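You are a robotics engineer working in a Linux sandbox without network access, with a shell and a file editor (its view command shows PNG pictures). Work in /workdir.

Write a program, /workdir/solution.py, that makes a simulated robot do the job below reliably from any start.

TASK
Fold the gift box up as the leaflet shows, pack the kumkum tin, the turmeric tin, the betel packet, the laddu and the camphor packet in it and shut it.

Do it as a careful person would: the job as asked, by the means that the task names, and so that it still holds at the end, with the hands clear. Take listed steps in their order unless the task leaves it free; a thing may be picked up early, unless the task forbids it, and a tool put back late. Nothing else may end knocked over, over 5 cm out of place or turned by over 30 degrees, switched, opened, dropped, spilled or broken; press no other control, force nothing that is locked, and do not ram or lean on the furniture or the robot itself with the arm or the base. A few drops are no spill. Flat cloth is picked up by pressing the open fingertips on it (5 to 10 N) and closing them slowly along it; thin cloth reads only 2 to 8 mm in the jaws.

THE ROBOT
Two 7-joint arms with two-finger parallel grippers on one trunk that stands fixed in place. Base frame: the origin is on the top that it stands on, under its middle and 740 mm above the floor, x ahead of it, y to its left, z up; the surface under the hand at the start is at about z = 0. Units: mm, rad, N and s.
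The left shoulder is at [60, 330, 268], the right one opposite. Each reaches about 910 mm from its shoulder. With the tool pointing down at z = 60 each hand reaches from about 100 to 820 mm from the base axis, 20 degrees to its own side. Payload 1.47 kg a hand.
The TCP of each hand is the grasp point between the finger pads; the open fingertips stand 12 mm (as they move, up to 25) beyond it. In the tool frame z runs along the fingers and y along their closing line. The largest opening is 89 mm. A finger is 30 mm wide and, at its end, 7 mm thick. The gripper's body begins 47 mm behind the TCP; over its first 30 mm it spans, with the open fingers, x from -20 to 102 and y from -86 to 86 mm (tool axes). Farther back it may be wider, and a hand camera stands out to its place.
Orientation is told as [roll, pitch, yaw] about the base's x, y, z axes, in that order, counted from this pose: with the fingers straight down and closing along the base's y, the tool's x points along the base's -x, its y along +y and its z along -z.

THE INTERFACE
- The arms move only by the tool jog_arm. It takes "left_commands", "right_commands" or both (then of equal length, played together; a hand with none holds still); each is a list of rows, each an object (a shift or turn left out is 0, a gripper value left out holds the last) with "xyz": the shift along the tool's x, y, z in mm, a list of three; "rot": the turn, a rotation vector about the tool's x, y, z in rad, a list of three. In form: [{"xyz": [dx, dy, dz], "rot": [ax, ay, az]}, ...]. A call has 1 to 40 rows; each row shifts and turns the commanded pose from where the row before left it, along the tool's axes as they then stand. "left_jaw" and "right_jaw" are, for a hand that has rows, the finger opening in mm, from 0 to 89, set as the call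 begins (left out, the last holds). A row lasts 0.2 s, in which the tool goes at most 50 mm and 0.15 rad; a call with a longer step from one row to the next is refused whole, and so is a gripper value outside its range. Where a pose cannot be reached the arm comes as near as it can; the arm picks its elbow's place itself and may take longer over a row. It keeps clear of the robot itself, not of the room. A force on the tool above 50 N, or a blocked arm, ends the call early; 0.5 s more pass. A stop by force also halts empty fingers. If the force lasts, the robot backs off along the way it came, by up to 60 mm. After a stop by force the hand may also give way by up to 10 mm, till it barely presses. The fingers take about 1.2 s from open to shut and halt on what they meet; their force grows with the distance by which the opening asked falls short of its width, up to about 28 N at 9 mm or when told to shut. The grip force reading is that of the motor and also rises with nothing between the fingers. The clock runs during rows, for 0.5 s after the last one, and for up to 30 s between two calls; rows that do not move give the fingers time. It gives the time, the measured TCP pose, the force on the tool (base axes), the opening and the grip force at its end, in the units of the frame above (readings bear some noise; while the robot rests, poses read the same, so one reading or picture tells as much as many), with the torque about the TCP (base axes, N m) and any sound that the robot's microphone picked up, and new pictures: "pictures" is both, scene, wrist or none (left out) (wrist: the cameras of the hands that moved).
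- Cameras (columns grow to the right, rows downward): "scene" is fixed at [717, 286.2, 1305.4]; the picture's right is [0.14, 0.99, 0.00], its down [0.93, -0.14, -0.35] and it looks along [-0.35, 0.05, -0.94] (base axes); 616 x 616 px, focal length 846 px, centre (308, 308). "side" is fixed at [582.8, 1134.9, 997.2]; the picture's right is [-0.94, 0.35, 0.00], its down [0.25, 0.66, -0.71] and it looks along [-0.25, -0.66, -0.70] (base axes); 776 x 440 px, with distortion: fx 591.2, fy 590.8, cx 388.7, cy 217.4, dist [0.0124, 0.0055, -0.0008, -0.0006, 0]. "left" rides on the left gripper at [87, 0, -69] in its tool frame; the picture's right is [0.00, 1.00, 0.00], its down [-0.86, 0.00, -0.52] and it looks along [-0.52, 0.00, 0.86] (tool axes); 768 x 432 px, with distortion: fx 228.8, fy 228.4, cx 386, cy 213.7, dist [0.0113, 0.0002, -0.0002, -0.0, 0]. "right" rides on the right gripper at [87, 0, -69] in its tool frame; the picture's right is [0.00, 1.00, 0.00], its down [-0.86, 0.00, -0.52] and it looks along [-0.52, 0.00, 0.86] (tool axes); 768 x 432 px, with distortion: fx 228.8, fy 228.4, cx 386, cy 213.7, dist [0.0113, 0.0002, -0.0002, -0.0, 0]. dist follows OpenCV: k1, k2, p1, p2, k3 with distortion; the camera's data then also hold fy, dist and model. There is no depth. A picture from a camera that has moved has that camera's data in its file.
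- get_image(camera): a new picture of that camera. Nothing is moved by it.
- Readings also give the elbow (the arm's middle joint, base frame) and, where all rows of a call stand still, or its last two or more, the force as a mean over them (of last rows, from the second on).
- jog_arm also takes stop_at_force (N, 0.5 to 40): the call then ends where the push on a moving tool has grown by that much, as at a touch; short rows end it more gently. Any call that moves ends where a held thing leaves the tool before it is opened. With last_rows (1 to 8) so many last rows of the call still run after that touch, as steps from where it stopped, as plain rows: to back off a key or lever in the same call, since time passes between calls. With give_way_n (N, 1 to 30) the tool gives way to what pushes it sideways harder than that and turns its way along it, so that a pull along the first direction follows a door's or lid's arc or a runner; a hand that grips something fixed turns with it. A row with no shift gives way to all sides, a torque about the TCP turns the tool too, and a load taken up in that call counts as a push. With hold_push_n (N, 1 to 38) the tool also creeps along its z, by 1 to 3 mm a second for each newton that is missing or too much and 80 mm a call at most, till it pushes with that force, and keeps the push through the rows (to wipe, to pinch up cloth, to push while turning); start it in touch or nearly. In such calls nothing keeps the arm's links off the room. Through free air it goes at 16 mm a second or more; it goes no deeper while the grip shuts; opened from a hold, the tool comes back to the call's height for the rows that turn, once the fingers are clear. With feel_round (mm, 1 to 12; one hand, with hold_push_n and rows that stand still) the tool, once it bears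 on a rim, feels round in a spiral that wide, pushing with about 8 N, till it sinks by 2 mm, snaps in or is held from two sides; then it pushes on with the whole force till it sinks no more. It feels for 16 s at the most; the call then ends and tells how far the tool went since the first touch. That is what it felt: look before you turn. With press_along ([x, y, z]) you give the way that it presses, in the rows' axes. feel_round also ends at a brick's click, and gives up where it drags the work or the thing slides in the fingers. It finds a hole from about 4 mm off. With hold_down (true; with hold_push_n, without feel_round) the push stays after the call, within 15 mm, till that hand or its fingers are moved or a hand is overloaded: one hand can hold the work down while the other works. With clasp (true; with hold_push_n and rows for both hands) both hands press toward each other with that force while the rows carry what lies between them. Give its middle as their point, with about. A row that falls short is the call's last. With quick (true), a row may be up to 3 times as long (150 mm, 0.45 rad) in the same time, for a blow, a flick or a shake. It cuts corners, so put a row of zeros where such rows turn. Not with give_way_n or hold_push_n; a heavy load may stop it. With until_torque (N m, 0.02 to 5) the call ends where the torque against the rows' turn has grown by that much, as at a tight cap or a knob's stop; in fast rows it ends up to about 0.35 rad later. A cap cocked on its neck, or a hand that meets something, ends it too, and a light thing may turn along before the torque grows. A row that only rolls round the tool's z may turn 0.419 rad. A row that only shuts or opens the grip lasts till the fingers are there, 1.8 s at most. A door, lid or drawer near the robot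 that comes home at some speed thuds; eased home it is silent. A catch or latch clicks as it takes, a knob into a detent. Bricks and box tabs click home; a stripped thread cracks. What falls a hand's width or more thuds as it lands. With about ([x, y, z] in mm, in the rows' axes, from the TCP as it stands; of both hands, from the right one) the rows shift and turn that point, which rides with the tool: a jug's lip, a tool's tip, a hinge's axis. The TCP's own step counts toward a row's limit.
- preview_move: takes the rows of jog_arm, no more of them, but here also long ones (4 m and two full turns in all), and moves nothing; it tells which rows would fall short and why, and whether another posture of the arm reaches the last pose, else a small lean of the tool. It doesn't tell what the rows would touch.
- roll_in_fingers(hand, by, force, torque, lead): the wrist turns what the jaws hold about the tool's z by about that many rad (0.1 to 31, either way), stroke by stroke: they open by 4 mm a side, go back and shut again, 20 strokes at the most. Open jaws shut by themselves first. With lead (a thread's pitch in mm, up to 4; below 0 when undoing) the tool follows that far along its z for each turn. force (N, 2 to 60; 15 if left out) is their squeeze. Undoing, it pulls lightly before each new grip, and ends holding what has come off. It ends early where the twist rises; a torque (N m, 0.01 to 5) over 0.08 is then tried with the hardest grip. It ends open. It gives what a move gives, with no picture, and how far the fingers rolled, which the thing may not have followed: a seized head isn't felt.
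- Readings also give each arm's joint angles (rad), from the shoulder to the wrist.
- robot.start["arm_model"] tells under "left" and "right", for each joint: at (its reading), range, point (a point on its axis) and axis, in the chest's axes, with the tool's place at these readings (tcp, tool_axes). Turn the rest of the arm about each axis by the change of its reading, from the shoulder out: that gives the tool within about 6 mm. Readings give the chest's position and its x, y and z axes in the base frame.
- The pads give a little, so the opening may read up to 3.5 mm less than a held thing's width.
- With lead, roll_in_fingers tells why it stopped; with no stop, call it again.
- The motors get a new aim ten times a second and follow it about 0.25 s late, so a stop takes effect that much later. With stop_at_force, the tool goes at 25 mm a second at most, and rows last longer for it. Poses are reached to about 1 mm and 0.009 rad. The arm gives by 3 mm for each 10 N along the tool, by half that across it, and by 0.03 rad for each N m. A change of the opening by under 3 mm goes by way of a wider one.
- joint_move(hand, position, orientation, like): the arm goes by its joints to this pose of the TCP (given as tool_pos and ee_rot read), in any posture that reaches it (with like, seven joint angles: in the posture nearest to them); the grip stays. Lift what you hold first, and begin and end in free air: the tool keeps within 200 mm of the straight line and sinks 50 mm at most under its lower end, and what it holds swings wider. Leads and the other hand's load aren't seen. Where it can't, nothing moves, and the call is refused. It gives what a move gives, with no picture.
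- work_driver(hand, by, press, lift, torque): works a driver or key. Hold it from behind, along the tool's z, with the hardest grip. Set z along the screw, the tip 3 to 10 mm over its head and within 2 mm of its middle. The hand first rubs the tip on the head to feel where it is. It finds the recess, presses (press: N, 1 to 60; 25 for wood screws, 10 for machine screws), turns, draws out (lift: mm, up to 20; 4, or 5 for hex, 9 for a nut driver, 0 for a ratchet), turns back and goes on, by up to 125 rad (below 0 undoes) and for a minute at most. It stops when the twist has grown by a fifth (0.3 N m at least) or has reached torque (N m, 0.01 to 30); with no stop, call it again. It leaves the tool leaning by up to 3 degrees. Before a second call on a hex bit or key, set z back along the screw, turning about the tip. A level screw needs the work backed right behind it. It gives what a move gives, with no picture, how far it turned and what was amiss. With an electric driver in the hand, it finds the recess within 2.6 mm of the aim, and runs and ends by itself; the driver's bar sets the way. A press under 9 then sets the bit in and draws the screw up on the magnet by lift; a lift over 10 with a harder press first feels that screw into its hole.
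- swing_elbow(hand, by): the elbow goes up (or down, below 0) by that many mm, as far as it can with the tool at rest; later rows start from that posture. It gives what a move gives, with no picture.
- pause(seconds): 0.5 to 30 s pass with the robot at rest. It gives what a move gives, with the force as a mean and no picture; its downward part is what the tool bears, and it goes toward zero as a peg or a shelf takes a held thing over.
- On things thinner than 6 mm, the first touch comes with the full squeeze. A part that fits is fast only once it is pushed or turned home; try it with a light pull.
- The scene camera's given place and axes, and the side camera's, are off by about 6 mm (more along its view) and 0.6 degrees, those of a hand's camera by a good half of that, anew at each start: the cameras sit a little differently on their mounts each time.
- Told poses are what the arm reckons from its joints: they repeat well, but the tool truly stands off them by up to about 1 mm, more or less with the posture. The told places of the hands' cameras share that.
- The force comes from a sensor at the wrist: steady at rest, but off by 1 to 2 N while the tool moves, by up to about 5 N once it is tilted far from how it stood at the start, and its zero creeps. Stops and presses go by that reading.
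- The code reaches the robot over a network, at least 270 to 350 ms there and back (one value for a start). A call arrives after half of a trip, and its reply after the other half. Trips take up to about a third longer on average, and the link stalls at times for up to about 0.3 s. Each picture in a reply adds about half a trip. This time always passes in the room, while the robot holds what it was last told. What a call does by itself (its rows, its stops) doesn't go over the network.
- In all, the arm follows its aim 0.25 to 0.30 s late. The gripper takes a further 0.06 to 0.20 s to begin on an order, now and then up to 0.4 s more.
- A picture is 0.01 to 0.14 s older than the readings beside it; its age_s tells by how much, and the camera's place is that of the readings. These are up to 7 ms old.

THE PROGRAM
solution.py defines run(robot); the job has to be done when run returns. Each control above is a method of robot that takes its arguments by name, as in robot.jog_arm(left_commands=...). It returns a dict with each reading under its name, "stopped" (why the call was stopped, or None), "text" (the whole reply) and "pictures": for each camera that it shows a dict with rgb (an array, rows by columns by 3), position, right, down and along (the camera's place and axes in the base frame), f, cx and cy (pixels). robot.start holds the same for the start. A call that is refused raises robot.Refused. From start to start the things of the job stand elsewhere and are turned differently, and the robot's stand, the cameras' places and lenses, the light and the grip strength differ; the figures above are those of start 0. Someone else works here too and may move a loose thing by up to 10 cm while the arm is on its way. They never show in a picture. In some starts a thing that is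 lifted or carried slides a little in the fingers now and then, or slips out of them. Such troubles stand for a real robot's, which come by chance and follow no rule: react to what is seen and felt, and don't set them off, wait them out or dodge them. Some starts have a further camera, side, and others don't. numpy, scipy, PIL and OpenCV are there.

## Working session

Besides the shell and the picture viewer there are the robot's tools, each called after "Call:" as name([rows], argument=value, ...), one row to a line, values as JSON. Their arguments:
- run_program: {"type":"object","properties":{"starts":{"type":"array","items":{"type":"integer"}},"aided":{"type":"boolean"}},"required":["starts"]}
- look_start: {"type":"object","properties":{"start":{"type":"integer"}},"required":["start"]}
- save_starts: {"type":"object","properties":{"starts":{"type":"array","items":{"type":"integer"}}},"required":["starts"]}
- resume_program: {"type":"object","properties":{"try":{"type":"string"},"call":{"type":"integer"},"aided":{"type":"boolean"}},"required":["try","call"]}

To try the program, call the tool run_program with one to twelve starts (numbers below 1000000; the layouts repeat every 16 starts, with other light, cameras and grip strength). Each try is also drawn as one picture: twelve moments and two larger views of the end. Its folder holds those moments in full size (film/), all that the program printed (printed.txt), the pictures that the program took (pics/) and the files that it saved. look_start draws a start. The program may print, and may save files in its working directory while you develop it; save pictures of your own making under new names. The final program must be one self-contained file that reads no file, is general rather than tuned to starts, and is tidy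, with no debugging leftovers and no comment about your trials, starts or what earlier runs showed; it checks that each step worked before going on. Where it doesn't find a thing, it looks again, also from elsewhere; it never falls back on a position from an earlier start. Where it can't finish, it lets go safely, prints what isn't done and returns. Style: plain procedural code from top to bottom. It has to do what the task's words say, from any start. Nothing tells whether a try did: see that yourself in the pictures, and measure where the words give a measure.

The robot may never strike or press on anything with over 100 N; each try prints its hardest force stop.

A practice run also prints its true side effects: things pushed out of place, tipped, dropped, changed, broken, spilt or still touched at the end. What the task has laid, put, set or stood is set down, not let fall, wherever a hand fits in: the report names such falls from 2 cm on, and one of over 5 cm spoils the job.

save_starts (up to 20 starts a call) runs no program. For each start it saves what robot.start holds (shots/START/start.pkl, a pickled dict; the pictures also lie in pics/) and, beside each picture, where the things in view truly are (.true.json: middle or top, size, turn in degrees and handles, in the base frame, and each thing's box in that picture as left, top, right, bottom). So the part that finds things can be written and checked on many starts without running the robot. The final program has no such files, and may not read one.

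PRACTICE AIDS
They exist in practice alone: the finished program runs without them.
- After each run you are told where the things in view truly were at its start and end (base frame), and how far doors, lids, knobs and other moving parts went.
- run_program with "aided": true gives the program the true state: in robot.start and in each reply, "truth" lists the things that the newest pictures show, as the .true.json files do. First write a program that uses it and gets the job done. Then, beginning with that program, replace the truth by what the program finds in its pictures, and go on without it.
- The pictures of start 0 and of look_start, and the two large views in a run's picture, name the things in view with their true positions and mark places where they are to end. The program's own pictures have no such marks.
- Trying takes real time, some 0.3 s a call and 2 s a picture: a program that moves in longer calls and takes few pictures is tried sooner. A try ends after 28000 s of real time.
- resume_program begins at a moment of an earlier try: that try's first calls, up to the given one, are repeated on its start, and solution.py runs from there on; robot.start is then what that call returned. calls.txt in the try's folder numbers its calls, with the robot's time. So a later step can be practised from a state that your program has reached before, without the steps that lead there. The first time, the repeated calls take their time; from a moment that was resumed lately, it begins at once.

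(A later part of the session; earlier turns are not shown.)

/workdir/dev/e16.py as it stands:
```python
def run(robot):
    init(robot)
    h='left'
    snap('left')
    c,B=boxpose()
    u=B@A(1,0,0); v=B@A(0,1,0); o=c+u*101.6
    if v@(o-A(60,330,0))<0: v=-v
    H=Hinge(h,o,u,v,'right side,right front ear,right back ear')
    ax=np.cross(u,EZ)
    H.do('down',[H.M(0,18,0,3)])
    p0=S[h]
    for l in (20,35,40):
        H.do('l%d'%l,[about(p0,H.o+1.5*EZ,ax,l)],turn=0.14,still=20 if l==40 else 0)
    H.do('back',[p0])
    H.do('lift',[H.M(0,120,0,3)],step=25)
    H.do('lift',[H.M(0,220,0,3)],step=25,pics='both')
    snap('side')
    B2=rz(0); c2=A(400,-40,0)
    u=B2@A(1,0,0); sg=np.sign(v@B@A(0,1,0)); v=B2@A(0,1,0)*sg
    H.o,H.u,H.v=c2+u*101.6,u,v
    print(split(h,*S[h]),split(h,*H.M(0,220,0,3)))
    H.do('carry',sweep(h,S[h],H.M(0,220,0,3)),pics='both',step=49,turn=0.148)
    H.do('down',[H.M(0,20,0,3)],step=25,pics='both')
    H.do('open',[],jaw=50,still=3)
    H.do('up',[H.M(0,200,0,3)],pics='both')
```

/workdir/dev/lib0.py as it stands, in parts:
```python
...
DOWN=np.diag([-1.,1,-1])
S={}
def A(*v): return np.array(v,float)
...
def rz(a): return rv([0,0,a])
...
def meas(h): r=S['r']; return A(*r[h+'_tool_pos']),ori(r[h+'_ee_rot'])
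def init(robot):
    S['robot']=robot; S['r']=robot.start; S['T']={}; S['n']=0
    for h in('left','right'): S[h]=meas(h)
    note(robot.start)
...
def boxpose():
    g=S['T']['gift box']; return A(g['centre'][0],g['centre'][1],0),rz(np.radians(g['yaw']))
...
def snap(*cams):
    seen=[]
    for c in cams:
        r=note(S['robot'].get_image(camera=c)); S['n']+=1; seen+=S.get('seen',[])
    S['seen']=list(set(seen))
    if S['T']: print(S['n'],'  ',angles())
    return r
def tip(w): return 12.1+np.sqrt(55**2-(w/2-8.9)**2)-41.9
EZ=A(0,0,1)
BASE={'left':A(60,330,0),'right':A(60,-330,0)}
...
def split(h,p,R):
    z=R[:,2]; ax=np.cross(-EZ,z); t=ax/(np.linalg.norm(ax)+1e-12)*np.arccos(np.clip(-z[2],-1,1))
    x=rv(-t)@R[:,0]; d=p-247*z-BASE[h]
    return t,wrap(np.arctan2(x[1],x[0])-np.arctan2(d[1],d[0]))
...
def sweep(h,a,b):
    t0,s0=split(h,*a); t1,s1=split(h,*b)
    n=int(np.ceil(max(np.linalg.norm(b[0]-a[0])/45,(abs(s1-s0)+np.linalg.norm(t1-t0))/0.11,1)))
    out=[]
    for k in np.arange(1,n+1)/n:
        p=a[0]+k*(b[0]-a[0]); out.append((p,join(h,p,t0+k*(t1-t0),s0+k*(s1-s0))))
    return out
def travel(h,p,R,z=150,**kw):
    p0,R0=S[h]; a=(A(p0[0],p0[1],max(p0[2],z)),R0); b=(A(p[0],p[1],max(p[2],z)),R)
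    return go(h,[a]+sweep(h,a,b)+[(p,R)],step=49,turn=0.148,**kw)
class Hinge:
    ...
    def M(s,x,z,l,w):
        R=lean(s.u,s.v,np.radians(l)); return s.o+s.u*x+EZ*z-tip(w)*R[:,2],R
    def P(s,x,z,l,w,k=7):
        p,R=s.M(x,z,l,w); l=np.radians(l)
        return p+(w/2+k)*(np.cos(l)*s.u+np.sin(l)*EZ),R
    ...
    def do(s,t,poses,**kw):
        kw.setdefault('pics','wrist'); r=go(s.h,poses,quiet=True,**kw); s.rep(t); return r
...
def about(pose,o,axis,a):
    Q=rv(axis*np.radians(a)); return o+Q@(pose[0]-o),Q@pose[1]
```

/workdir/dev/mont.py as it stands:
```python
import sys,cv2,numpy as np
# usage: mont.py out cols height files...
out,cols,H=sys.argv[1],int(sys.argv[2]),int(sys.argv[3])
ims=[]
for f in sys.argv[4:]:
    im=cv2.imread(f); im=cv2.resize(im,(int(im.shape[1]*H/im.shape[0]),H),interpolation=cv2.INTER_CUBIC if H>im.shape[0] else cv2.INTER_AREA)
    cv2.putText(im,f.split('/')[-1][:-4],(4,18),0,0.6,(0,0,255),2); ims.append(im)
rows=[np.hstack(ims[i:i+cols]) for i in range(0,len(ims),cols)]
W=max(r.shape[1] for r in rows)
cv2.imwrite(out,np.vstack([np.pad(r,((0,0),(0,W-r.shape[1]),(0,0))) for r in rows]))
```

Call:
resume_program(try="023_start6", call=24, aided=true)

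```text
start 6: the program ran to its end; ended at 82 s after 13 calls; force stops 0; side effects: none; picture: runs/024_start6/film.png
truly, at the start (base frame, mm): gift box middle [587.0, 462.0, 2.0], turned -127.0 degrees; kumkum tin middle [439.0, 122.0, 19.0], turned 19.0 degrees; gift box inside top [588.0, 461.0, 3.0], turned -127.0 degrees; turmeric tin middle [507.0, 169.0, 19.0], turned 23.0 degrees; betel packet middle [360.0, 256.0, 19.0], turned 31.0 degrees; laddu middle [435.0, 211.0, 24.0], turned 27.0 degrees; camphor packet middle [434.0, 302.0, 19.0], turned 35.0 degrees; gift box right front ear middle [439.0, 415.0, 2.0], turned to -0.0 degrees (shut 90.0, open 0.0); gift box inner wall middle [470.0, 551.0, 2.0], turned to -0.0 degrees (shut 90.0, open 0.0); gift box wall top middle [492.0, 534.0, 2.0], turned to -0.0 degrees (shut 90.0, open 0.0); gift box front wall middle [515.0, 516.0, 2.0], turned to -0.0 degrees (shut 90.0, open 0.0); gift box right side middle [510.0, 361.0, 2.0], turned to 0.0 degrees (shut 90.0, open 0.0); gift box left front ear middle [592.0, 618.0, 2.0], turned to -0.0 degrees (shut 90.0, open 0.0); gift box leaflet middle [459.0, 803.0, 133.0], turned 36.0 degrees; purple felt board middle [435.0, 211.0, 5.0], turned 29.0 degrees; gift box right back ear middle [582.0, 307.0, 2.0], turned to 0.0 degrees (shut 90.0, open 0.0)
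truly, at the end (base frame, mm): gift box middle [424.0, 126.0, 34.0], turned -36.0 degrees; kumkum tin middle [437.0, 124.0, 19.0], turned 18.0 degrees; gift box inside top [425.0, 127.0, 35.0], turned -36.0 degrees; turmeric tin middle [506.0, 170.0, 19.0], turned 24.0 degrees; betel packet middle [324.0, 275.0, 19.0], turned 52.0 degrees; laddu middle [435.0, 211.0, 24.0], turned 27.0 degrees; camphor packet middle [387.0, 323.0, 19.0], turned 83.0 degrees; gift box right side middle [512.0, 60.0, 47.0], turned to 74.5 degrees (shut 90.0, open 0.0); gift box right back ear middle [566.0, 131.0, 50.0], turned to -1.3 degrees (shut 90.0, open 0.0); gift box right front ear middle [459.0, -13.0, 42.0], turned to -1.4 degrees (shut 90.0, open 0.0); gift box back wall middle [477.0, 198.0, 37.0], turned to -1.6 degrees (shut 90.0, open 0.0); gift box front wall middle [371.0, 54.0, 30.0], turned to 0.0 degrees (shut 90.0, open 0.0); gift box wall top middle [354.0, 30.0, 28.0], turned to -0.4 degrees (shut 90.0, open 0.0); gift box right lid wing middle [622.0, 201.0, 25.0], turned to 1.4 degrees (shut 90.0, open 0.0); gift box inner wall middle [337.0, 8.0, 27.0], turned to -0.0 degrees (shut 90.0, open 0.0); purple felt board middle [435.0, 211.0, 5.0], turned 29.0 degrees
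truly, parts that move: gift box right front ear turns from 90 (shut) to 0 (open) degrees: -0 at the start, -3.1 to -0 on the way, -1.4 at the end; gift box inner wall turns from 90 (shut) to 0 (open) degrees: -0 at the start, -0 to -0 on the way, -0 at the end; gift box wall top turns from 90 (shut) to 0 (open) degrees: -0 at the start, -0.4 to -0 on the way, -0.4 at the end; gift box front wall turns from 90 (shut) to 0 (open) degrees: -0 at the start, -0 to 2.6 on the way, 0 at the end; gift box right side turns from 90 (shut) to 0 (open) degrees: 0 at the start, 0 to 130.3 on the way, 74.5 at the end; gift box left front ear turns from 90 (shut) to 0 (open) degrees: -0 at the start, -0 to -0 on the way, -0 at the end; gift box right back ear turns from 90 (shut) to 0 (open) degrees: 0 at the start, -1.3 to 0 on the way, -1.3 at the end; gift box back wall turns from 90 (shut) to 0 (open) degrees: -0 at the start, -1.6 to 1.7 on the way, -1.6 at the end
1    box [595.0, 474.0, 5.0] yaw -127.0 tilt 1 | bw=0 fw=0 iw=-0 l=0 rbe=0 rfe=-0 rlw=0 rs=88 wt=-0
2 down tipmid 0.2 19.8 lean 0.1 w 2.7 gf 18.1 F 1.0 3.7 M -0.07  [594.0, 474.0, 2.0] 0 [89.9, -0.0, 0.0] []
3 l20 tipmid -5.1 18.7 lean 20.1 w 2.7 gf 19.1 F -0.2 3.5 M -0.05  [593.0, 474.0, 2.0] 0 [109.8, -0.0, 0.0] []
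4 l35 tipmid -9.0 16.6 lean 35.3 w 3.1 gf 18.7 F 1.0 3.3 M -0.01  [592.0, 474.0, 2.0] 0 [125.2, -0.0, 0.0] []
5 l40 tipmid -10.5 15.3 lean 40.3 w 3.1 gf 19.0 F -0.1 3.8 M 0.02  [592.0, 474.0, 2.0] 0 [130.3, -0.0, 0.0] []
6 back tipmid -0.3 19.8 lean -0.4 w 2.7 gf 18.7 F -0.4 3.8 M -0.03  [594.0, 475.0, 2.0] 0 [89.6, -0.0, 0.0] []
7 lift tipmid 0.5 120.2 lean -0.1 w 2.7 gf 18.7 F 0.1 -0.1 M -0.01  [587.0, 468.0, 62.0] 23 [66.5, -0.0, 0.0] []
8 lift tipmid -0.0 220.3 lean 0.0 w 2.7 gf 18.5 F -0.0 -0.9 M 0.04  [574.0, 449.0, 128.0] 47 [43.0, -0.0, 0.0] []
9    box [574.0, 449.0, 127.0] yaw -126.0 tilt 47 | bw=-1 fw=0 iw=-0 l=0 rbe=0 rfe=-0 rlw=0 rs=43 wt=-0
(array([0., 0., 0.]), np.float64(-0.7776553981542991)) (array([ 0., -0.,  0.]), np.float64(2.2682015003937286))
10 carry tipmid 8.3 219.6 lean -0.2 w 2.7 gf 18.7 F -0.1 -0.7 M 0.02  [450.0, 105.0, 128.0] 46 [43.7, -0.0, 0.0] []
11 down tipmid 8.3 23.6 lean -0.2 w 3.1 gf 18.7 F -0.6 8.4 M 0.01  [434.0, 115.0, 53.0] 29 [118.0, -3.1, -1.1] []
12 open tipmid 8.7 26.1 lean 0.1 w 49.5 gf 0.1 F 0.1 0.6 M -0.03  [424.0, 126.0, 35.0] 9 [74.7, -1.4, -1.3] []
13 up tipmid 8.3 201.4 lean 0.0 w 49.5 gf 0.0 F -0.1 -0.3 M 0.00  [424.0, 126.0, 34.0] 7 [74.5, -1.4, -1.3] []
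```

```bash
cd /workdir; python3 - <<'EOF'
s=open('dev/e16.py').read()
s=s.replace("    H.do('lift',[H.M(0,120,0,3)],step=25)\n    H.do('lift',[H.M(0,220,0,3)],step=25,pics='both')\n    snap('side')\n","    travel('right',A(330,-450,300),DOWN@rz(-1.5))\n    H.do('lift',[H.M(0,280,0,3)],step=35,pics='none')\n")
s=s.replace("H.M(0,220,0,3)","H.M(0,280,0,3)").replace("c2=A(400,-40,0)","c2=A(380,-230,0)").replace("B2=rz(0)","B2=rz(0)")
open('dev/e16.py','w').write(s)
EOF
cat dev/lib0.py dev/e16.py > solution.py
```

```text
(no output)
```

View /workdir/runs/024_start6/film.png

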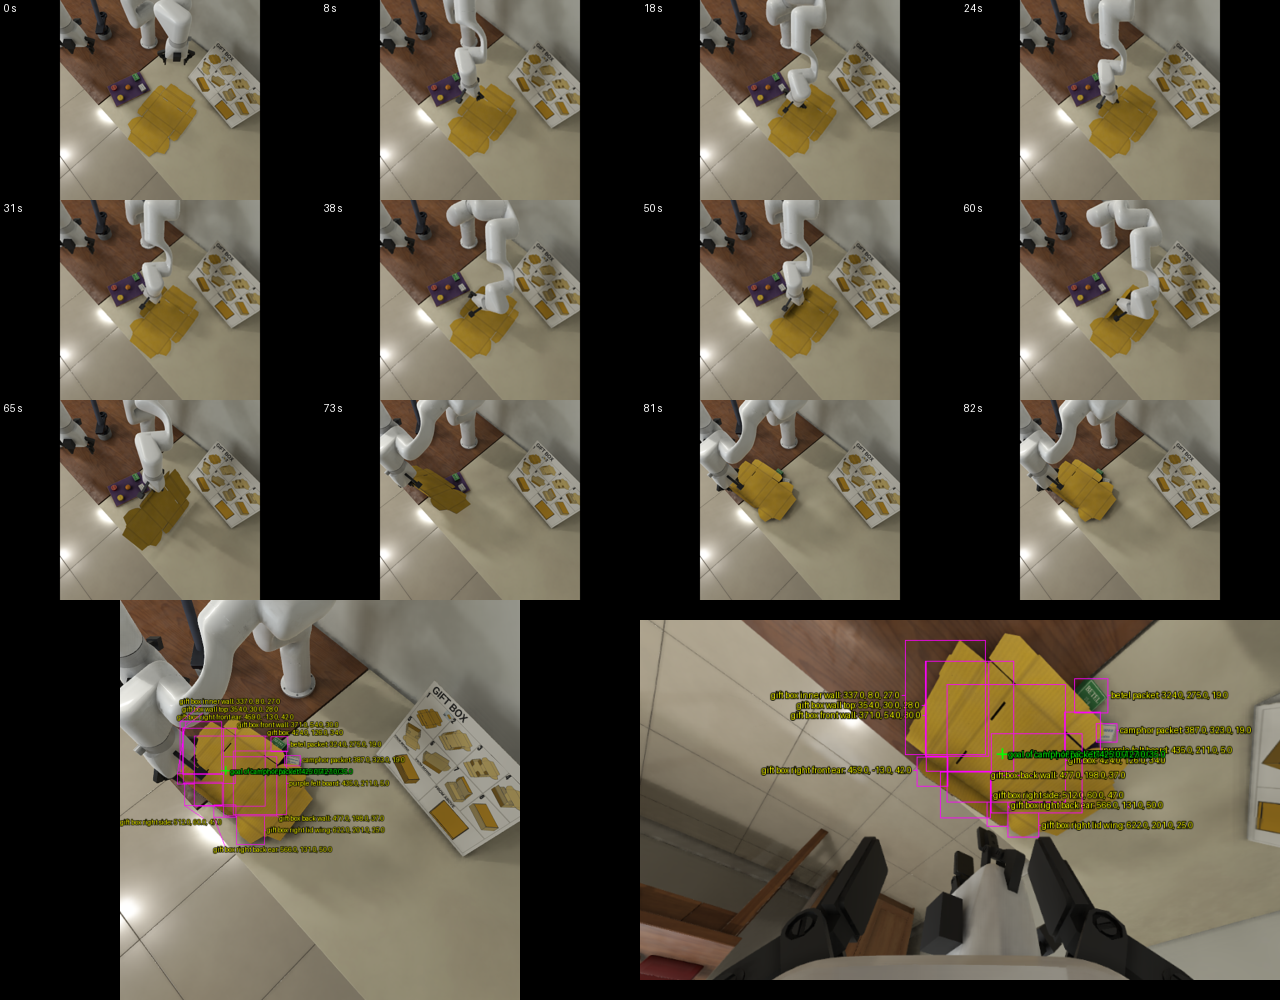

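```bash
cd /workdir; sed -i 's/c2=A(380,-230,0)/c2=A(306,-74,0)/; s/B2=rz(0)/B2=rz(np.radians(144))/; s/A(330,-450,300),DOWN@rz(-1.5)/A(250,-600,300),rz(1.5)@DOWN/' dev/e16.py; cat dev/lib0.py dev/e16.py > solution.py
```

```text
(no output)
```

Call:
resume_program(try="023_start6", call=24, aided=true)

```text
start 6: the program ran to its end; ended at 90 s after 13 calls; force stops 0; side effects: none; picture: runs/025_start6/film.png
truly, at the start (base frame, mm): gift box middle [587.0, 462.0, 2.0], turned -127.0 degrees; kumkum tin middle [439.0, 122.0, 19.0], turned 19.0 degrees; gift box inside top [588.0, 461.0, 3.0], turned -127.0 degrees; turmeric tin middle [507.0, 169.0, 19.0], turned 23.0 degrees; betel packet middle [360.0, 256.0, 19.0], turned 31.0 degrees; laddu middle [435.0, 211.0, 24.0], turned 27.0 degrees; camphor packet middle [434.0, 302.0, 19.0], turned 35.0 degrees; gift box right front ear middle [439.0, 415.0, 2.0], turned to -0.0 degrees (shut 90.0, open 0.0); gift box inner wall middle [470.0, 551.0, 2.0], turned to -0.0 degrees (shut 90.0, open 0.0); gift box wall top middle [492.0, 534.0, 2.0], turned to -0.0 degrees (shut 90.0, open 0.0); gift box front wall middle [515.0, 516.0, 2.0], turned to -0.0 degrees (shut 90.0, open 0.0); gift box right side middle [510.0, 361.0, 2.0], turned to 0.0 degrees (shut 90.0, open 0.0); gift box left front ear middle [592.0, 618.0, 2.0], turned to -0.0 degrees (shut 90.0, open 0.0); gift box leaflet middle [459.0, 803.0, 133.0], turned 36.0 degrees; purple felt board middle [435.0, 211.0, 5.0], turned 29.0 degrees; gift box right back ear middle [582.0, 307.0, 2.0], turned to 0.0 degrees (shut 90.0, open 0.0)
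truly, at the end (base frame, mm): gift box middle [312.0, -68.0, 2.0], turned 144.0 degrees; kumkum tin middle [439.0, 122.0, 19.0], turned 19.0 degrees; gift box inside top [311.0, -70.0, 3.0], turned 144.0 degrees; turmeric tin middle [507.0, 169.0, 19.0], turned 23.0 degrees; betel packet middle [360.0, 256.0, 19.0], turned 31.0 degrees; laddu middle [435.0, 211.0, 24.0], turned 27.0 degrees; camphor packet middle [434.0, 302.0, 19.0], turned 35.0 degrees; gift box right side middle [224.0, -5.0, 26.0], turned to 74.8 degrees (shut 90.0, open 0.0); gift box right back ear middle [172.0, -77.0, 26.0], turned to -0.1 degrees (shut 90.0, open 0.0); gift box right front ear middle [277.0, 68.0, 26.0], turned to -0.0 degrees (shut 90.0, open 0.0); gift box back wall middle [260.0, -141.0, 2.0], turned to -0.1 degrees (shut 90.0, open 0.0); gift box front wall middle [365.0, 5.0, 2.0], turned to 0.0 degrees (shut 90.0, open 0.0); gift box right lid wing middle [115.0, -144.0, 7.0], turned to 0.1 degrees (shut 90.0, open 0.0); gift box wall top middle [382.0, 28.0, 2.0], turned to -0.0 degrees (shut 90.0, open 0.0); gift box inner wall middle [398.0, 51.0, 2.0], turned to -0.0 degrees (shut 90.0, open 0.0); gift box lid middle [210.0, -209.0, 7.0], turned to 5.1 degrees (shut 90.0, open 0.0)
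truly, parts that move: gift box right front ear turns from 90 (shut) to 0 (open) degrees: -0 at the start, -0 to -0 on the way, -0 at the end; gift box inner wall turns from 90 (shut) to 0 (open) degrees: -0 at the start, -0 to -0 on the way, -0 at the end; gift box wall top turns from 90 (shut) to 0 (open) degrees: -0 at the start, -0 to -0 on the way, -0 at the end; gift box front wall turns from 90 (shut) to 0 (open) degrees: -0 at the start, -0.1 to 0.2 on the way, 0 at the end; gift box right side turns from 90 (shut) to 0 (open) degrees: 0 at the start, 0 to 130.3 on the way, 74.8 at the end; gift box left front ear turns from 90 (shut) to 0 (open) degrees: -0 at the start, -0 to -0 on the way, -0 at the end; gift box right back ear turns from 90 (shut) to 0 (open) degrees: 0 at the start, -0.1 to 0 on the way, -0.1 at the end; gift box back wall turns from 90 (shut) to 0 (open) degrees: 0.3 at the start, -1.2 to 2.2 on the way, -0.1 at the end
1    box [595.0, 474.0, 5.0] yaw -127.0 tilt 1 | bw=0 fw=0 iw=-0 l=0 rbe=0 rfe=-0 rlw=0 rs=88 wt=-0
2 down tipmid 0.1 19.8 lean 0.1 w 2.7 gf 18.8 F 0.7 4.3 M -0.08  [594.0, 474.0, 2.0] 0 [90.0, -0.0, 0.0] []
3 l20 tipmid -5.3 18.7 lean 20.1 w 2.7 gf 18.4 F -0.1 3.1 M -0.05  [593.0, 474.0, 2.0] 0 [110.0, -0.0, 0.0] []
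4 l35 tipmid -9.3 16.6 lean 35.3 w 3.1 gf 18.7 F 1.6 5.4 M 0.05  [593.0, 474.0, 2.0] 0 [125.2, -0.0, 0.0] []
5 l40 tipmid -10.4 15.3 lean 40.3 w 3.1 gf 18.7 F 0.4 4.2 M 0.04  [592.0, 474.0, 2.0] 0 [130.3, -0.0, 0.0] []
6 back tipmid -0.5 19.8 lean -0.1 w 2.7 gf 19.1 F -0.3 3.9 M 0.02  [594.0, 475.0, 2.0] 0 [89.9, -0.0, 0.0] []
8 right t 73.8 err [-0.6 -0.6 -2.1] rerr 0.006 pos [ 249.4 -600.6  297.9] F [0.0, 0.3, 0.1] w 88.9 stop  []
9 lift tipmid 0.1 280.5 lean 0.2 w 2.7 gf 18.8 F -0.6 -0.8 M 0.12  [573.0, 448.0, 187.0] 48 [42.4, -0.0, 0.0] []
(array([0., 0., 0.]), np.float64(-0.7776553981542991)) (array([ 0.,  0., -0.]), np.float64(-1.0724074674413746))
10 carry tipmid -1.4 281.0 lean 0.0 w 2.7 gf 18.3 F 0.0 -0.7 M 0.05  [292.0, -34.0, 187.0] 50 [40.3, -0.0, -0.0] []
11 down tipmid -0.7 22.5 lean 0.1 w 2.7 gf 18.6 F 0.5 4.0 M 0.02  [312.0, -66.0, 4.0] 2 [90.1, -0.0, -0.1] []
12 open tipmid -0.2 24.3 lean 0.1 w 49.5 gf 0.2 F 0.3 0.1 M -0.02  [312.0, -68.0, 2.0] 0 [74.8, -0.0, -0.1] []
13 up tipmid -0.6 203.8 lean 0.2 w 49.5 gf 0.1 F 0.4 -0.3 M -0.07  [312.0, -68.0, 2.0] 0 [74.8, -0.0, -0.1] []
```

```bash
cd /workdir; ls runs/025_start6/film runs/025_start6/pics | tail -40; python3 dev/mont.py /tmp/m.png 2 616 $(ls runs/025_start6/pics/*scene.png | tail -1) $(ls runs/025_start6/pics/*left.png | tail -1)
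```

```text
02_55s.png
03_60s.png
04_71s.png
05_77s.png
06_77s.png
07_81s.png
08_84s.png
09_90s.png
10_90s.png
11_90s.png

runs/025_start6/pics:
033_left.json
033_left.png
034_left.json
034_left.png
035_left.json
035_left.png
036_left.json
036_left.png
037_left.json
037_left.png
039_left.json
039_left.png
041_left.json
041_left.png
047_left.json
047_left.png
047_scene.json
047_scene.png
048_left.json
048_left.png
048_scene.json
048_scene.png
049_left.json
049_left.png
050_left.json
050_left.png
050_scene.json
050_scene.png
```

View /tmp/m.png

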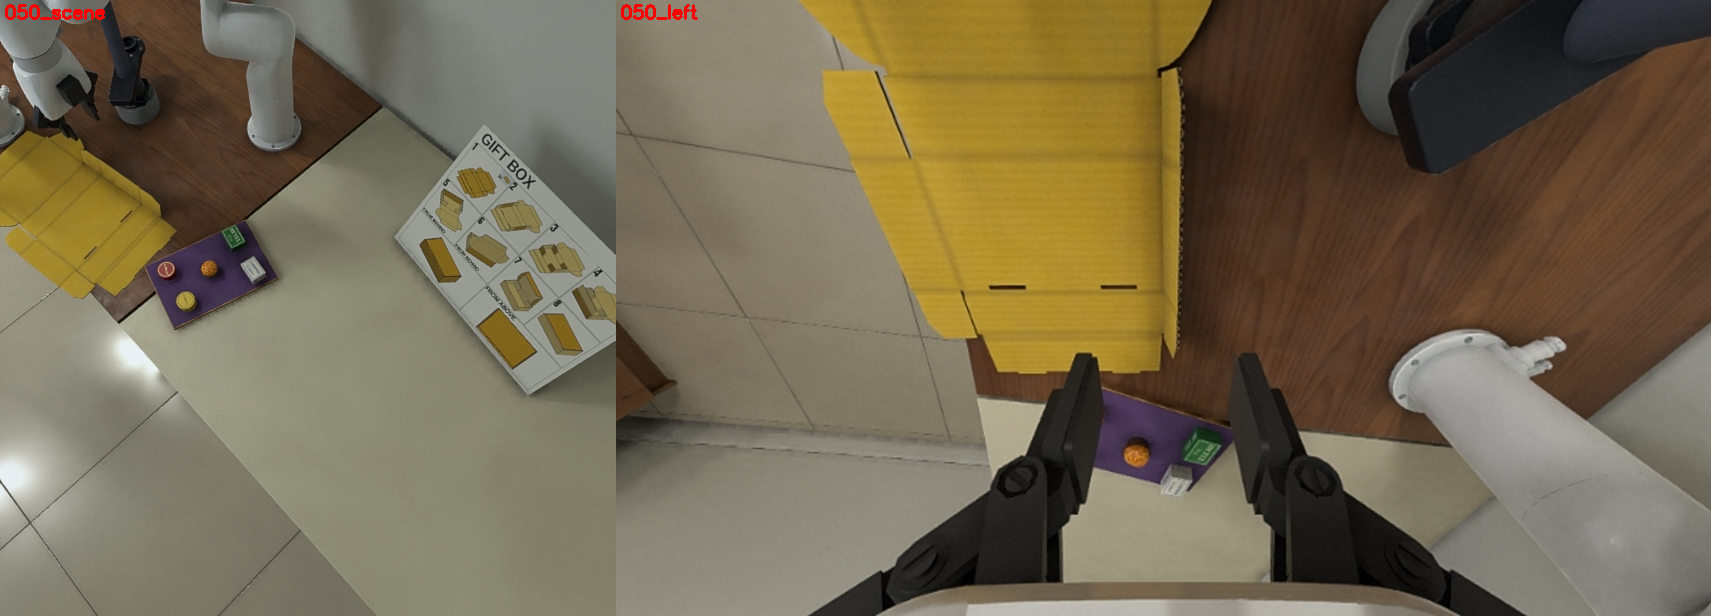

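```bash
cd /workdir; cat > dev/lib1.py <<'EOF'
PARK={'left':(A(330,480,300),rz(2.6)@DOWN),'right':(A(250,-600,300),rz(1.5)@DOWN)}
def psi_ok(h,pose): return abs(split(h,*pose)[1])
def hinge(h,pt,out,name):
    c,B=boxpose(); u=B@A(*out,0); o=c+B@A(*pt,0); v=np.cross(EZ,u)
    if v@(o-BASE[h])<0: v=-v
    return Hinge(h,o,u,v,name)
def raise_panel(H,L,top=40,hold=20,pics='none'):
    h=H.h; ax=np.cross(H.u,EZ); x0=L+5-96
    travel(h,*H.P(x0,14,0.3,89),jaw=89,quiet=True,z=120)
    H.do('press',[H.P(x0,-5,0.3,89)],still=1,step=10,pics=pics)
    H.do('pinch',[H.P(x0,-5,0.3,84)],jaw=73,still=2,pics=pics)
    H.do('tilt',[H.P(x0+1,-6,8,80),H.P(x0+2,-6,16,78)],turn=0.08,still=4,pics='wrist')
    H.do('free',[H.P(x0+2,8,12,89)],jaw=89,still=0,pics=pics)
    H.o=H.o-3*H.u
    w=L+10
    H.do('open',[H.M(L/2,18,3,w)],jaw=w,still=1,pics='wrist')
    H.do('press',[H.M(L/2,-5,0,w)],still=0,step=12,pics=pics)
    H.do('pinch',[H.M(L/2,-3,0,52)],jaw=0,still=2,pics=pics)
    H.do('lift',[H.M(L/2,L*0.3,0,12)],step=5,pics='wrist')
    m,M=meas(h); k=m+tip(H.w())*M[:,2]-H.o
    th=0.3
    for _ in range(20): th=np.arcsin(np.clip((k[2]+H.w()*np.tan(th)-3)/L,0,0.8))
    H.o=H.o+H.u*(k@H.u+H.w()/2-L*np.cos(th)); print('theta',np.degrees(th),H.o)
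    p0=S[h]
    H.do('lean',[about(p0,H.o+1.5*EZ,ax,l) for l in range(8,41,8)],turn=0.145,still=3,pics='wrist')
    H.do('open',[],jaw=70,still=2,pics=pics)
    H.do('free',[H.M(L*0.4,50,10,70),H.M(L*0.4,30,0,70),H.M(L*0.4,6,0,70)],pics='wrist')
    H.do('close',[H.M(L*0.4,10,0,70)],jaw=0,still=1,pics=pics)
    H.do('up',[H.M(L*0.3,18,0,3)],step=4,pics='wrist')
    m,M=meas(h); H.o=H.o+H.u*((m-H.o)@H.u); p0=H.M(0,17,0,3)
    H.do('over',[about(p0,H.o+1.5*EZ,ax,l) for l in np.linspace(0,top,6)],turn=0.145,still=hold,pics='wrist')
    H.do('back',[about(p0,H.o+1.5*EZ,ax,l) for l in np.linspace(top,0,6)],turn=0.145,pics=pics)
    H.do('open',[],jaw=40,still=1,pics=pics)
    H.do('up',[H.M(0,110,0,3)],pics='wrist')
def ear(h,sx,sy,top=155,pitch=2.0):
    c,B=boxpose(); name=('right' if sx>0 else 'left')+(' back' if sy>0 else ' front')+' ear'
    u=B@A(sx,0,0); e=B@A(0,sy,0); o=c+B@A(sx*101.6,sy*61,0); sg=sx*sy
    best=None
    for v in (e,-e):
        H=Hinge(h,o,u,v,name+','+name.split()[0]+' side')
        p,R=H.M(0,27,0,3); p0=(p+e*36,R)
        a=split(h,*p0)[1]; worst=max(abs(a),abs(a+sg*np.radians(top)))
        if best is None or worst<best[0]: best=(worst,H,p0)
    _,H,p0=best
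    travel(h,p0[0]+u*5+EZ*50,p0[1],jaw=40,quiet=True,z=120)
    H.do('down',[(p0[0]+u*5,p0[1])],pics='none')
    H.do('pinch',[p0],jaw=0,still=2)
    path=[]
    for a in np.linspace(0,top,20):
        q=about(p0,o,EZ*sg,a)
        path.append(about(q,o,np.cross(e,EZ),pitch))
    H.do('pitch',path[:1])
    H.do('roll',path[1:8],turn=0.148)
    H.do('roll',path[8:14],turn=0.148)
    H.do('roll',path[14:],turn=0.148,still=15)
    H.do('back',[about(p0,o,EZ*sg,a) for a in np.linspace(top,90,9)],turn=0.148)
    H.do('open',[],jaw=30,still=1,pics='none')
    H.do('up',[(S[h][0]+EZ*90,S[h][1])])
EOF
cat > dev/e17.py <<'EOF'
def run(robot):
    init(robot)
    h='left'
    B2=rz(np.radians(144)); c2=A(259,-27,0)
    u=B2@A(1,0,0); v=B2@A(0,1,0)
    H=Hinge(h,c2+u*101.6,u,v,'right side')
    H.do('carry',sweep(h,S[h],H.M(0,280,0,3)),pics='none',step=49,turn=0.148)
    H.do('down',[H.M(0,18,0,3)],step=35,pics='none')
    H.do('open',[],jaw=50,still=1,pics='none')
    H.do('up',[H.M(0,120,0,3)])
    travel('left',*PARK['left'])
    raise_panel(hinge('right',(-101.6,0),(-1,0),'left side'),51.4,top=43)
    ear('right',-1,-1)
    snap('scene')
EOF
cat dev/lib0.py dev/lib1.py dev/e17.py > solution.py; cat runs/025_start6/calls.txt | tail -9
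```

```text
29 59.8 s jog_arm
30 61.8 s jog_arm
31 70.8 s jog_arm
32 73.8 s jog_arm
33 76.5 s jog_arm
34 81.2 s jog_arm
35 84.5 s jog_arm
36 88.2 s jog_arm
37 90.0 s jog_arm
```

Call:
resume_program(try="025_start6", call=34, aided=true)

```text
start 6: the program ran to its end; ended at 164 s after 34 calls; force stops 0; side effects: none; picture: runs/026_start6/film.png
truly, at the start (base frame, mm): gift box middle [587.0, 462.0, 2.0], turned -127.0 degrees; kumkum tin middle [439.0, 122.0, 19.0], turned 19.0 degrees; gift box inside top [588.0, 461.0, 3.0], turned -127.0 degrees; turmeric tin middle [507.0, 169.0, 19.0], turned 23.0 degrees; betel packet middle [360.0, 256.0, 19.0], turned 31.0 degrees; laddu middle [435.0, 211.0, 24.0], turned 27.0 degrees; camphor packet middle [434.0, 302.0, 19.0], turned 35.0 degrees; gift box right front ear middle [439.0, 415.0, 2.0], turned to -0.0 degrees (shut 90.0, open 0.0); gift box inner wall middle [470.0, 551.0, 2.0], turned to -0.0 degrees (shut 90.0, open 0.0); gift box wall top middle [492.0, 534.0, 2.0], turned to -0.0 degrees (shut 90.0, open 0.0); gift box front wall middle [515.0, 516.0, 2.0], turned to -0.0 degrees (shut 90.0, open 0.0); gift box right side middle [510.0, 361.0, 2.0], turned to 0.0 degrees (shut 90.0, open 0.0); gift box left front ear middle [592.0, 618.0, 2.0], turned to -0.0 degrees (shut 90.0, open 0.0); gift box leaflet middle [459.0, 803.0, 133.0], turned 36.0 degrees; purple felt board middle [435.0, 211.0, 5.0], turned 29.0 degrees; gift box right back ear middle [582.0, 307.0, 2.0], turned to 0.0 degrees (shut 90.0, open 0.0)
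truly, at the end (base frame, mm): gift box middle [255.0, -33.0, 2.0], turned 152.0 degrees; kumkum tin middle [439.0, 122.0, 19.0], turned 19.0 degrees; gift box inside top [254.0, -34.0, 3.0], turned 152.0 degrees; turmeric tin middle [507.0, 169.0, 19.0], turned 23.0 degrees; betel packet middle [360.0, 256.0, 19.0], turned 31.0 degrees; laddu middle [435.0, 211.0, 24.0], turned 27.0 degrees; camphor packet middle [434.0, 302.0, 19.0], turned 35.0 degrees; gift box left front ear middle [355.0, -13.0, 33.0], turned to 82.5 degrees (shut 90.0, open 0.0); gift box left side middle [350.0, -83.0, 27.0], turned to 76.6 degrees (shut 90.0, open 0.0); gift box front wall middle [297.0, 46.0, 2.0], turned to 0.7 degrees (shut 90.0, open 0.0); gift box wall top middle [311.0, 72.0, 2.0], turned to 1.2 degrees (shut 90.0, open 0.0); gift box inner wall middle [324.0, 97.0, 3.0], turned to 1.3 degrees (shut 90.0, open 0.0); gift box left back ear middle [308.0, -162.0, 27.0], turned to -0.1 degrees (shut 90.0, open 0.0); gift box right front ear middle [201.0, 97.0, 26.0], turned to 0.2 degrees (shut 90.0, open 0.0); gift box back wall middle [213.0, -112.0, 2.0], turned to -0.8 degrees (shut 90.0, open 0.0); gift box right side middle [159.0, 18.0, 26.0], turned to 73.9 degrees (shut 90.0, open 0.0)
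truly, parts that move: gift box right front ear turns from 90 (shut) to 0 (open) degrees: -0 at the start, -0.1 to 0.2 on the way, 0.2 at the end; gift box inner wall turns from 90 (shut) to 0 (open) degrees: -0 at the start, -0 to 3.1 on the way, 1.3 at the end; gift box wall top turns from 90 (shut) to 0 (open) degrees: -0 at the start, -0 to 3.7 on the way, 1.2 at the end; gift box front wall turns from 90 (shut) to 0 (open) degrees: -0 at the start, -0.1 to 2.3 on the way, 0.7 at the end; gift box right side turns from 90 (shut) to 0 (open) degrees: 0 at the start, 0 to 130.3 on the way, 73.9 at the end; gift box left front ear turns from 90 (shut) to 0 (open) degrees: -0 at the start, -2.7 to 148.7 on the way, 82.5 at the end; gift box right back ear turns from 90 (shut) to 0 (open) degrees: 0 at the start, 0 to 0 on the way, 0 at the end; gift box back wall turns from 90 (shut) to 0 (open) degrees: 0.3 at the start, -1.2 to 1.4 on the way, -0.8 at the end
pmid 11.7 18.2 lean 11.9 w 88.9 gf 0.0 F -1.0 0.3 M 0.13  [259.0, -17.0, 3.0] 1 [8.0] []
11 open tipmid 24.9 17.9 lean 3.0 w 60.8 gf 0.1 F -0.3 -0.3 M 0.06  [259.0, -17.0, 3.0] 1 [8.0] []
12 press tipmid 23.1 1.4 lean -0.8 w 63.2 gf 6.1 F -4.7 14.6 M -0.46  [261.0, -17.0, 2.0] 0 [8.0] []
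13 pinch tipmid 29.5 4.2 lean -0.8 w 39.4 gf 23.8 F 6.5 19.8 M -0.49  [261.0, -17.0, 2.0] 0 [11.5] []
14 lift tipmid 25.0 16.9 lean -0.5 w 14.8 gf 27.4 F 2.1 6.3 M -0.37  [249.0, -11.0, 2.0] 0 [24.9] []
theta 23.23073098046652 [331.8 -68.2   0. ]
15 lean tipmid 21.1 40.2 lean 39.6 w 12.5 gf 21.2 F -1.0 8.0 M 0.00  [250.0, -11.0, 2.0] 0 [66.2] []
16 open tipmid 15.8 46.2 lean 39.2 w 69.4 gf 0.1 F -1.9 1.4 M 0.08  [241.0, -4.0, 3.0] 1 [33.6] []
17 free tipmid 19.1 5.9 lean -0.2 w 69.4 gf 0.1 F -0.7 0.0 M 0.09  [241.0, -4.0, 3.0] 1 [33.6] []
18 close tipmid 19.3 10.8 lean -0.6 w 28.9 gf 25.3 F -0.4 18.2 M -0.58  [245.0, -7.0, 2.0] 0 [41.2] []
19 up tipmid 12.3 22.1 lean -0.7 w 14.4 gf 23.5 F -3.6 11.0 M -0.47  [245.0, -7.0, 2.0] 0 [62.7] []
20 over tipmid -11.3 14.4 lean 43.2 w 2.7 gf 15.4 F -1.4 4.8 M 0.07  [259.0, -17.0, 2.0] 0 [133.0] []
21 back tipmid -0.9 18.6 lean 0.0 w 2.7 gf 15.3 F 0.5 3.2 M -0.07  [258.0, -17.0, 2.0] 0 [89.9] []
22 open tipmid -1.0 17.8 lean 0.0 w 40.2 gf 0.0 F -0.0 -0.1 M -0.01  [257.0, -17.0, 2.0] 0 [76.3] []
23 up tipmid -1.1 110.5 lean 0.0 w 40.2 gf 0.1 F 0.0 -0.4 M -0.00  [257.0, -17.0, 2.0] 0 [76.3] []
25 down tipmid 3.3 27.5 lean 0.0 w 40.2 gf 0.1 F 0.1 -0.2 M -0.02  [257.0, -17.0, 2.0] 0 [-1.4, 76.3] []
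26 pinch tipmid -1.4 26.8 lean 0.0 w 2.7 gf 24.6 F 0.3 0.2 M -0.07  [256.0, -19.0, 2.0] 0 [-1.1, 89.5] []
27 pitch tipmid -1.8 28.9 lean 0.0 w 3.1 gf 24.7 F 0.2 2.4 M 0.00  [256.0, -20.0, 3.0] 1 [-1.0, 89.8] []
28 roll tipmid -31.5 27.9 lean 1.2 w 3.1 gf 24.7 F 0.6 1.9 M 0.01  [254.0, -22.0, 3.0] 1 [55.1, 89.2] []
29 roll tipmid -35.3 26.9 lean -1.5 w 2.7 gf 24.8 F -0.7 1.2 M -0.00  [255.0, -22.0, 2.0] 1 [104.0, 90.0] []
30 roll tipmid -15.4 26.4 lean -0.7 w 2.7 gf 24.8 F -0.6 3.0 M -0.01  [255.0, -32.0, 3.0] 1 [148.7, 90.3] []
31 back tipmid -36.8 26.4 lean -0.1 w 3.1 gf 25.2 F -0.4 -0.1 M 0.01  [255.0, -33.0, 2.0] 0 [82.5, 89.4] []
32 open tipmid -36.7 26.6 lean 0.1 w 30.0 gf 0.1 F -0.2 0.1 M 0.02  [255.0, -33.0, 2.0] 0 [82.5, 76.6] []
33 up tipmid -36.7 116.1 lean -0.1 w 30.0 gf 0.1 F 0.2 -0.2 M -0.03  [255.0, -33.0, 2.0] 0 [82.5, 76.6] []
34    box [255.0, -33.0, 2.0] yaw 152.0 tilt 0 | bw=-1 fw=1 iw=1 lbe=-0 lfe=82 ls=77 rfe=0 rs=74 wt=1
```

```bash
cd /workdir; head -12 runs/026_start6/printed.txt; cat >> dev/lib1.py <<'EOF'
def shift(h,sx,c2,yaw2):
    c,B=boxpose(); B2=rz(np.radians(yaw2)); best=None
    for sv in (1,-1):
        H=Hinge(h,c+B@A(sx*101.6,0,0),B@A(sx,0,0),B@A(0,sv,0),'left side'); G=Hinge(h,c2+B2@A(sx*101.6,0,0),B2@A(sx,0,0),B2@A(0,sv,0),'left side')
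        a=split(h,*H.M(0,20,0,3))[1]; b=split(h,*G.M(0,20,0,3))[1]
        worst=max(abs(a),abs(b))+10*(abs(a-b)>np.pi)
        if best is None or worst<best[0]: best=(worst,H,G)
    _,H,G=best
    travel(h,*H.M(5,20,0,3),jaw=44,quiet=True,z=120)
    H.do('pinch',[H.M(0,19,0,3)],jaw=0,still=2,pics='none')
    H.do('move',[H.M(0,24,0,3)]+sweep(h,H.M(0,24,0,3),G.M(0,24,0,3))+[G.M(0,19,0,3)],step=25,turn=0.1,pics='none')
    G.do('open',[],jaw=40,still=1,pics='none')
    G.do('up',[G.M(0,110,0,3)])
EOF
sed -i "s/H.do('roll',path\[1:8\],turn=0.148)/H.do('roll',path[1:]+[path[-1]]*0,turn=0.148,still=15)/; /H.do('roll',path\[8:14\]/d; /H.do('roll',path\[14:\]/d; /H.do('pitch'/d" dev/lib1.py; sed -i "s/path\[1:\]+\[path\[-1\]\]\*0/path/; s/H.do('pinch',\[p0\],jaw=0,still=2)/H.do('pinch',[p0],jaw=0,still=2,pics='none')/; s/np.linspace(top,90,9)\],turn=0.148)/np.linspace(top,90,9)],turn=0.148,pics='none')/" dev/lib1.py
cat > dev/e18.py <<'EOF'
def run(robot):
    init(robot); snap('right')
    shift('right',-1,A(285,-70,0),144)
    ear('right',-1,1)
    ear('right',1,1)
    ear('right',1,-1)
    snap('scene')
EOF
cat dev/lib0.py dev/lib1.py dev/e18.py > solution.py; cat runs/026_start6/calls.txt | tail -2
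```

```text
1 carry tipmid 0.4 281.0 lean 0.1 w 2.7 gf 19.0 F 0.4 -0.8 M -0.02  [243.0, 14.0, 187.0] 51 [40.1] []
2 down tipmid 0.6 21.0 lean 0.2 w 2.7 gf 19.2 F 1.7 9.9 M 0.03  [264.0, -19.0, 3.0] 1 [90.9] []
3 open tipmid 1.2 22.3 lean 0.5 w 49.5 gf 0.0 F -0.1 -0.2 M 0.03  [264.0, -19.0, 3.0] 1 [74.8] []
4 up tipmid 1.2 122.8 lean 0.3 w 49.5 gf 0.1 F 0.4 -0.2 M -0.04  [264.0, -19.0, 3.0] 1 [74.8] []
5 left t 94.5 err [ 1.4 -0.3  1.7] rerr 0.012 pos [331.4 479.7 301.7] F [-0.1, 0.1, -0.6] w 49.5 stop  []
7 press tipmid 8.2 1.2 lean -0.6 w 90.1 gf 2.4 F -5.6 17.2 M -0.48  [265.0, -19.0, 2.0] 0 [0.7] []
8 pinch tipmid 10.3 2.1 lean -1.2 w 81.9 gf 22.0 F 4.3 20.3 M -0.84  [265.0, -19.0, 2.0] 0 [1.6] []
9 tilt tipmid 5.0 7.3 lean 15.9 w 73.7 gf 1.1 F -2.2 4.2 M 0.05  [259.0, -16.0, 2.0] 0 [8.0] []
10 free tipmid 11.7 18.2 lean 11.9 w 88.9 gf 0.0 F -1.0 0.3 M 0.13  [259.0, -17.0, 3.0] 1 [8.0] []
11 open tipmid 24.9 17.9 lean 3.0 w 60.8 gf 0.1 F -0.3 -0.3 M 0.06  [259.0, -17.0, 3.0] 1 [8.0] []
12 press tipmid 23.1 1.4 lean -0.8 w 63.2 gf 6.1 F -4.7 14.6 M -0.46  [261.0, -17.0, 2.0] 0 [8.0] []
13 pinch tipmid 29.5 4.2 lean -0.8 w 39.4 gf 23.8 F 6.5 19.8 M -0.49  [261.0, -17.0, 2.0] 0 [11.5] []
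67 163.6 s jog_arm
68 164.1 s get_image
```

Call:
resume_program(try="026_start6", call=67, aided=true)

```text
start 6: the program ran to its end; ended at 237 s after 28 calls; force stops 0; side effects: none; picture: runs/027_start6/film.png
truly, at the start (base frame, mm): gift box middle [587.0, 462.0, 2.0], turned -127.0 degrees; kumkum tin middle [439.0, 122.0, 19.0], turned 19.0 degrees; gift box inside top [588.0, 461.0, 3.0], turned -127.0 degrees; turmeric tin middle [507.0, 169.0, 19.0], turned 23.0 degrees; betel packet middle [360.0, 256.0, 19.0], turned 31.0 degrees; laddu middle [435.0, 211.0, 24.0], turned 27.0 degrees; camphor packet middle [434.0, 302.0, 19.0], turned 35.0 degrees; gift box right front ear middle [439.0, 415.0, 2.0], turned to -0.0 degrees (shut 90.0, open 0.0); gift box inner wall middle [470.0, 551.0, 2.0], turned to -0.0 degrees (shut 90.0, open 0.0); gift box wall top middle [492.0, 534.0, 2.0], turned to -0.0 degrees (shut 90.0, open 0.0); gift box front wall middle [515.0, 516.0, 2.0], turned to -0.0 degrees (shut 90.0, open 0.0); gift box right side middle [510.0, 361.0, 2.0], turned to 0.0 degrees (shut 90.0, open 0.0); gift box left front ear middle [592.0, 618.0, 2.0], turned to -0.0 degrees (shut 90.0, open 0.0); gift box leaflet middle [459.0, 803.0, 133.0], turned 36.0 degrees; purple felt board middle [435.0, 211.0, 5.0], turned 29.0 degrees; gift box right back ear middle [582.0, 307.0, 2.0], turned to 0.0 degrees (shut 90.0, open 0.0)
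truly, at the end (base frame, mm): gift box middle [285.0, -60.0, 2.0], turned 137.0 degrees; kumkum tin middle [439.0, 122.0, 19.0], turned 19.0 degrees; gift box inside top [284.0, -61.0, 3.0], turned 137.0 degrees; turmeric tin middle [507.0, 169.0, 19.0], turned 23.0 degrees; betel packet middle [360.0, 256.0, 19.0], turned 31.0 degrees; laddu middle [435.0, 211.0, 24.0], turned 27.0 degrees; camphor packet middle [434.0, 302.0, 19.0], turned 35.0 degrees; gift box right front ear middle [270.0, 42.0, 34.0], turned to 83.7 degrees (shut 90.0, open 0.0); gift box right side middle [206.0, 14.0, 27.0], turned to 75.3 degrees (shut 90.0, open 0.0); gift box front wall middle [346.0, 6.0, 2.0], turned to 0.5 degrees (shut 90.0, open 0.0); gift box wall top middle [365.0, 28.0, 2.0], turned to 1.1 degrees (shut 90.0, open 0.0); gift box right back ear middle [183.0, -52.0, 34.0], turned to 83.8 degrees (shut 90.0, open 0.0); gift box inner wall middle [385.0, 49.0, 3.0], turned to 1.2 degrees (shut 90.0, open 0.0); gift box left front ear middle [387.0, -66.0, 33.0], turned to 82.5 degrees (shut 90.0, open 0.0); gift box left side middle [364.0, -132.0, 27.0], turned to 76.5 degrees (shut 90.0, open 0.0); gift box back wall middle [224.0, -125.0, 2.0], turned to -0.5 degrees (shut 90.0, open 0.0)
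truly, parts that move: gift box right front ear turns from 90 (shut) to 0 (open) degrees: -0 at the start, -1.7 to 149.1 on the way, 83.7 at the end; gift box inner wall turns from 90 (shut) to 0 (open) degrees: -0 at the start, -0 to 3.1 on the way, 1.2 at the end; gift box wall top turns from 90 (shut) to 0 (open) degrees: -0 at the start, -0 to 3.7 on the way, 1.1 at the end; gift box front wall turns from 90 (shut) to 0 (open) degrees: -0 at the start, -0.1 to 2.3 on the way, 0.5 at the end; gift box right side turns from 90 (shut) to 0 (open) degrees: 0 at the start, 0 to 91.5 on the way, 75.3 at the end; gift box left front ear turns from 90 (shut) to 0 (open) degrees: -0 at the start, -2.7 to 148.7 on the way, 82.5 at the end; gift box right back ear turns from 90 (shut) to 0 (open) degrees: 0 at the start, -1.9 to 149.1 on the way, 83.8 at the end; gift box back wall turns from 90 (shut) to 0 (open) degrees: -1.2 at the start, -1.5 to 1.4 on the way, -0.5 at the end
33.0, 2.0] yaw 152.0 tilt 0 | bw=-1 fw=1 iw=1 lbe=-0 lfe=82 ls=77 rfe=0 rs=74 wt=1
3 pinch tipmid 0.0 19.3 lean -0.2 w 2.7 gf 25.1 F 0.2 0.1 M -0.10  [255.0, -32.0, 2.0] 0 [89.6] []
4 move tipmid 42.6 19.4 lean -0.2 w 2.7 gf 25.1 F 0.2 0.8 M -0.05  [285.0, -70.0, 2.0] 0 [89.7] []
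5 open tipmid -0.3 20.0 lean -0.2 w 40.2 gf 0.2 F 0.2 -0.1 M -0.03  [285.0, -70.0, 2.0] 0 [76.6] []
6 up tipmid -0.4 110.8 lean -0.1 w 40.2 gf 0.1 F 0.1 0.1 M -0.01  [285.0, -70.0, 2.0] 0 [76.6] []
8 down tipmid 5.0 27.7 lean -0.2 w 40.2 gf 0.1 F 0.4 0.2 M -0.07  [285.0, -70.0, 2.0] 0 [-0.1, 76.6] []
9 pinch tipmid -0.4 27.1 lean -0.2 w 2.7 gf 25.1 F 0.0 -0.2 M -0.08  [286.0, -69.0, 2.0] 0 [-1.1, 89.6] []
10 roll tipmid -14.9 27.5 lean -0.5 w 3.1 gf 24.5 F -0.6 3.6 M 0.03  [297.0, -66.0, 2.0] 1 [150.1, 91.0] []
11 back tipmid -35.5 26.9 lean -0.0 w 2.7 gf 24.5 F -0.0 -0.4 M -0.01  [297.0, -68.0, 2.0] 0 [84.5, 89.9] []
12 open tipmid -35.6 26.6 lean -0.0 w 30.0 gf 0.1 F -0.0 0.1 M -0.01  [297.0, -68.0, 2.0] 0 [84.2, 76.8] []
13 up tipmid -35.5 117.2 lean 0.1 w 30.0 gf 0.0 F 0.5 -0.1 M -0.07  [297.0, -68.0, 2.0] 0 [84.2, 76.8] []
15 down tipmid 4.5 27.1 lean 0.1 w 40.2 gf 0.1 F -0.2 0.1 M 0.03  [297.0, -68.0, 2.0] 0 [0.0, 73.8] []
16 pinch tipmid -0.8 27.0 lean 0.1 w 3.1 gf 25.0 F -0.1 0.5 M -0.03  [298.0, -65.0, 2.0] 0 [-1.9, 89.8] []
17 roll tipmid -16.4 27.8 lean -0.3 w 3.1 gf 25.3 F -1.8 4.7 M 0.13  [300.0, -55.0, 2.0] 1 [149.1, 91.5] []
18 back tipmid -36.0 26.8 lean 0.1 w 3.1 gf 24.7 F -0.3 -0.5 M 0.03  [298.0, -56.0, 2.0] 0 [83.7, 90.4] []
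19 open tipmid -35.7 26.6 lean 0.2 w 30.0 gf 0.0 F -0.3 -0.1 M 0.06  [298.0, -55.0, 2.0] 0 [83.8, 75.0] []
20 up tipmid -35.6 116.2 lean -0.1 w 30.0 gf 0.1 F -0.1 0.1 M 0.02  [298.0, -55.0, 2.0] 0 [83.8, 75.0] []
22 down tipmid 5.1 28.1 lean 0.1 w 40.2 gf 0.0 F -0.1 -0.2 M 0.01  [298.0, -55.0, 2.0] 0 [0.2, 75.0] []
23 pinch tipmid -0.2 27.1 lean -0.0 w 2.7 gf 24.5 F -0.3 0.9 M 0.00  [295.0, -57.0, 2.0] 0 [-1.7, 89.8] []
24 roll tipmid -15.3 27.5 lean -0.4 w 3.1 gf 25.3 F -1.7 5.0 M 0.13  [286.0, -59.0, 2.0] 1 [149.1, 91.0] []
25 back tipmid -35.9 27.2 lean 0.2 w 2.7 gf 24.8 F -0.3 0.4 M 0.03  [285.0, -59.0, 2.0] 0 [83.5, 89.8] []
26 open tipmid -35.8 27.0 lean 0.5 w 30.0 gf 0.1 F -0.1 -0.3 M 0.02  [285.0, -60.0, 2.0] 0 [83.7, 75.3] []
27 up tipmid -35.1 115.9 lean 0.3 w 30.0 gf 0.1 F -0.1 -0.4 M 0.02  [285.0, -60.0, 2.0] 0 [83.7, 75.3] []
28    box [285.0, -60.0, 2.0] yaw 137.0 tilt 0 | bw=-0 fw=0 iw=1 lfe=82 ls=76 rbe=84 rfe=84 rs=75 wt=1
```

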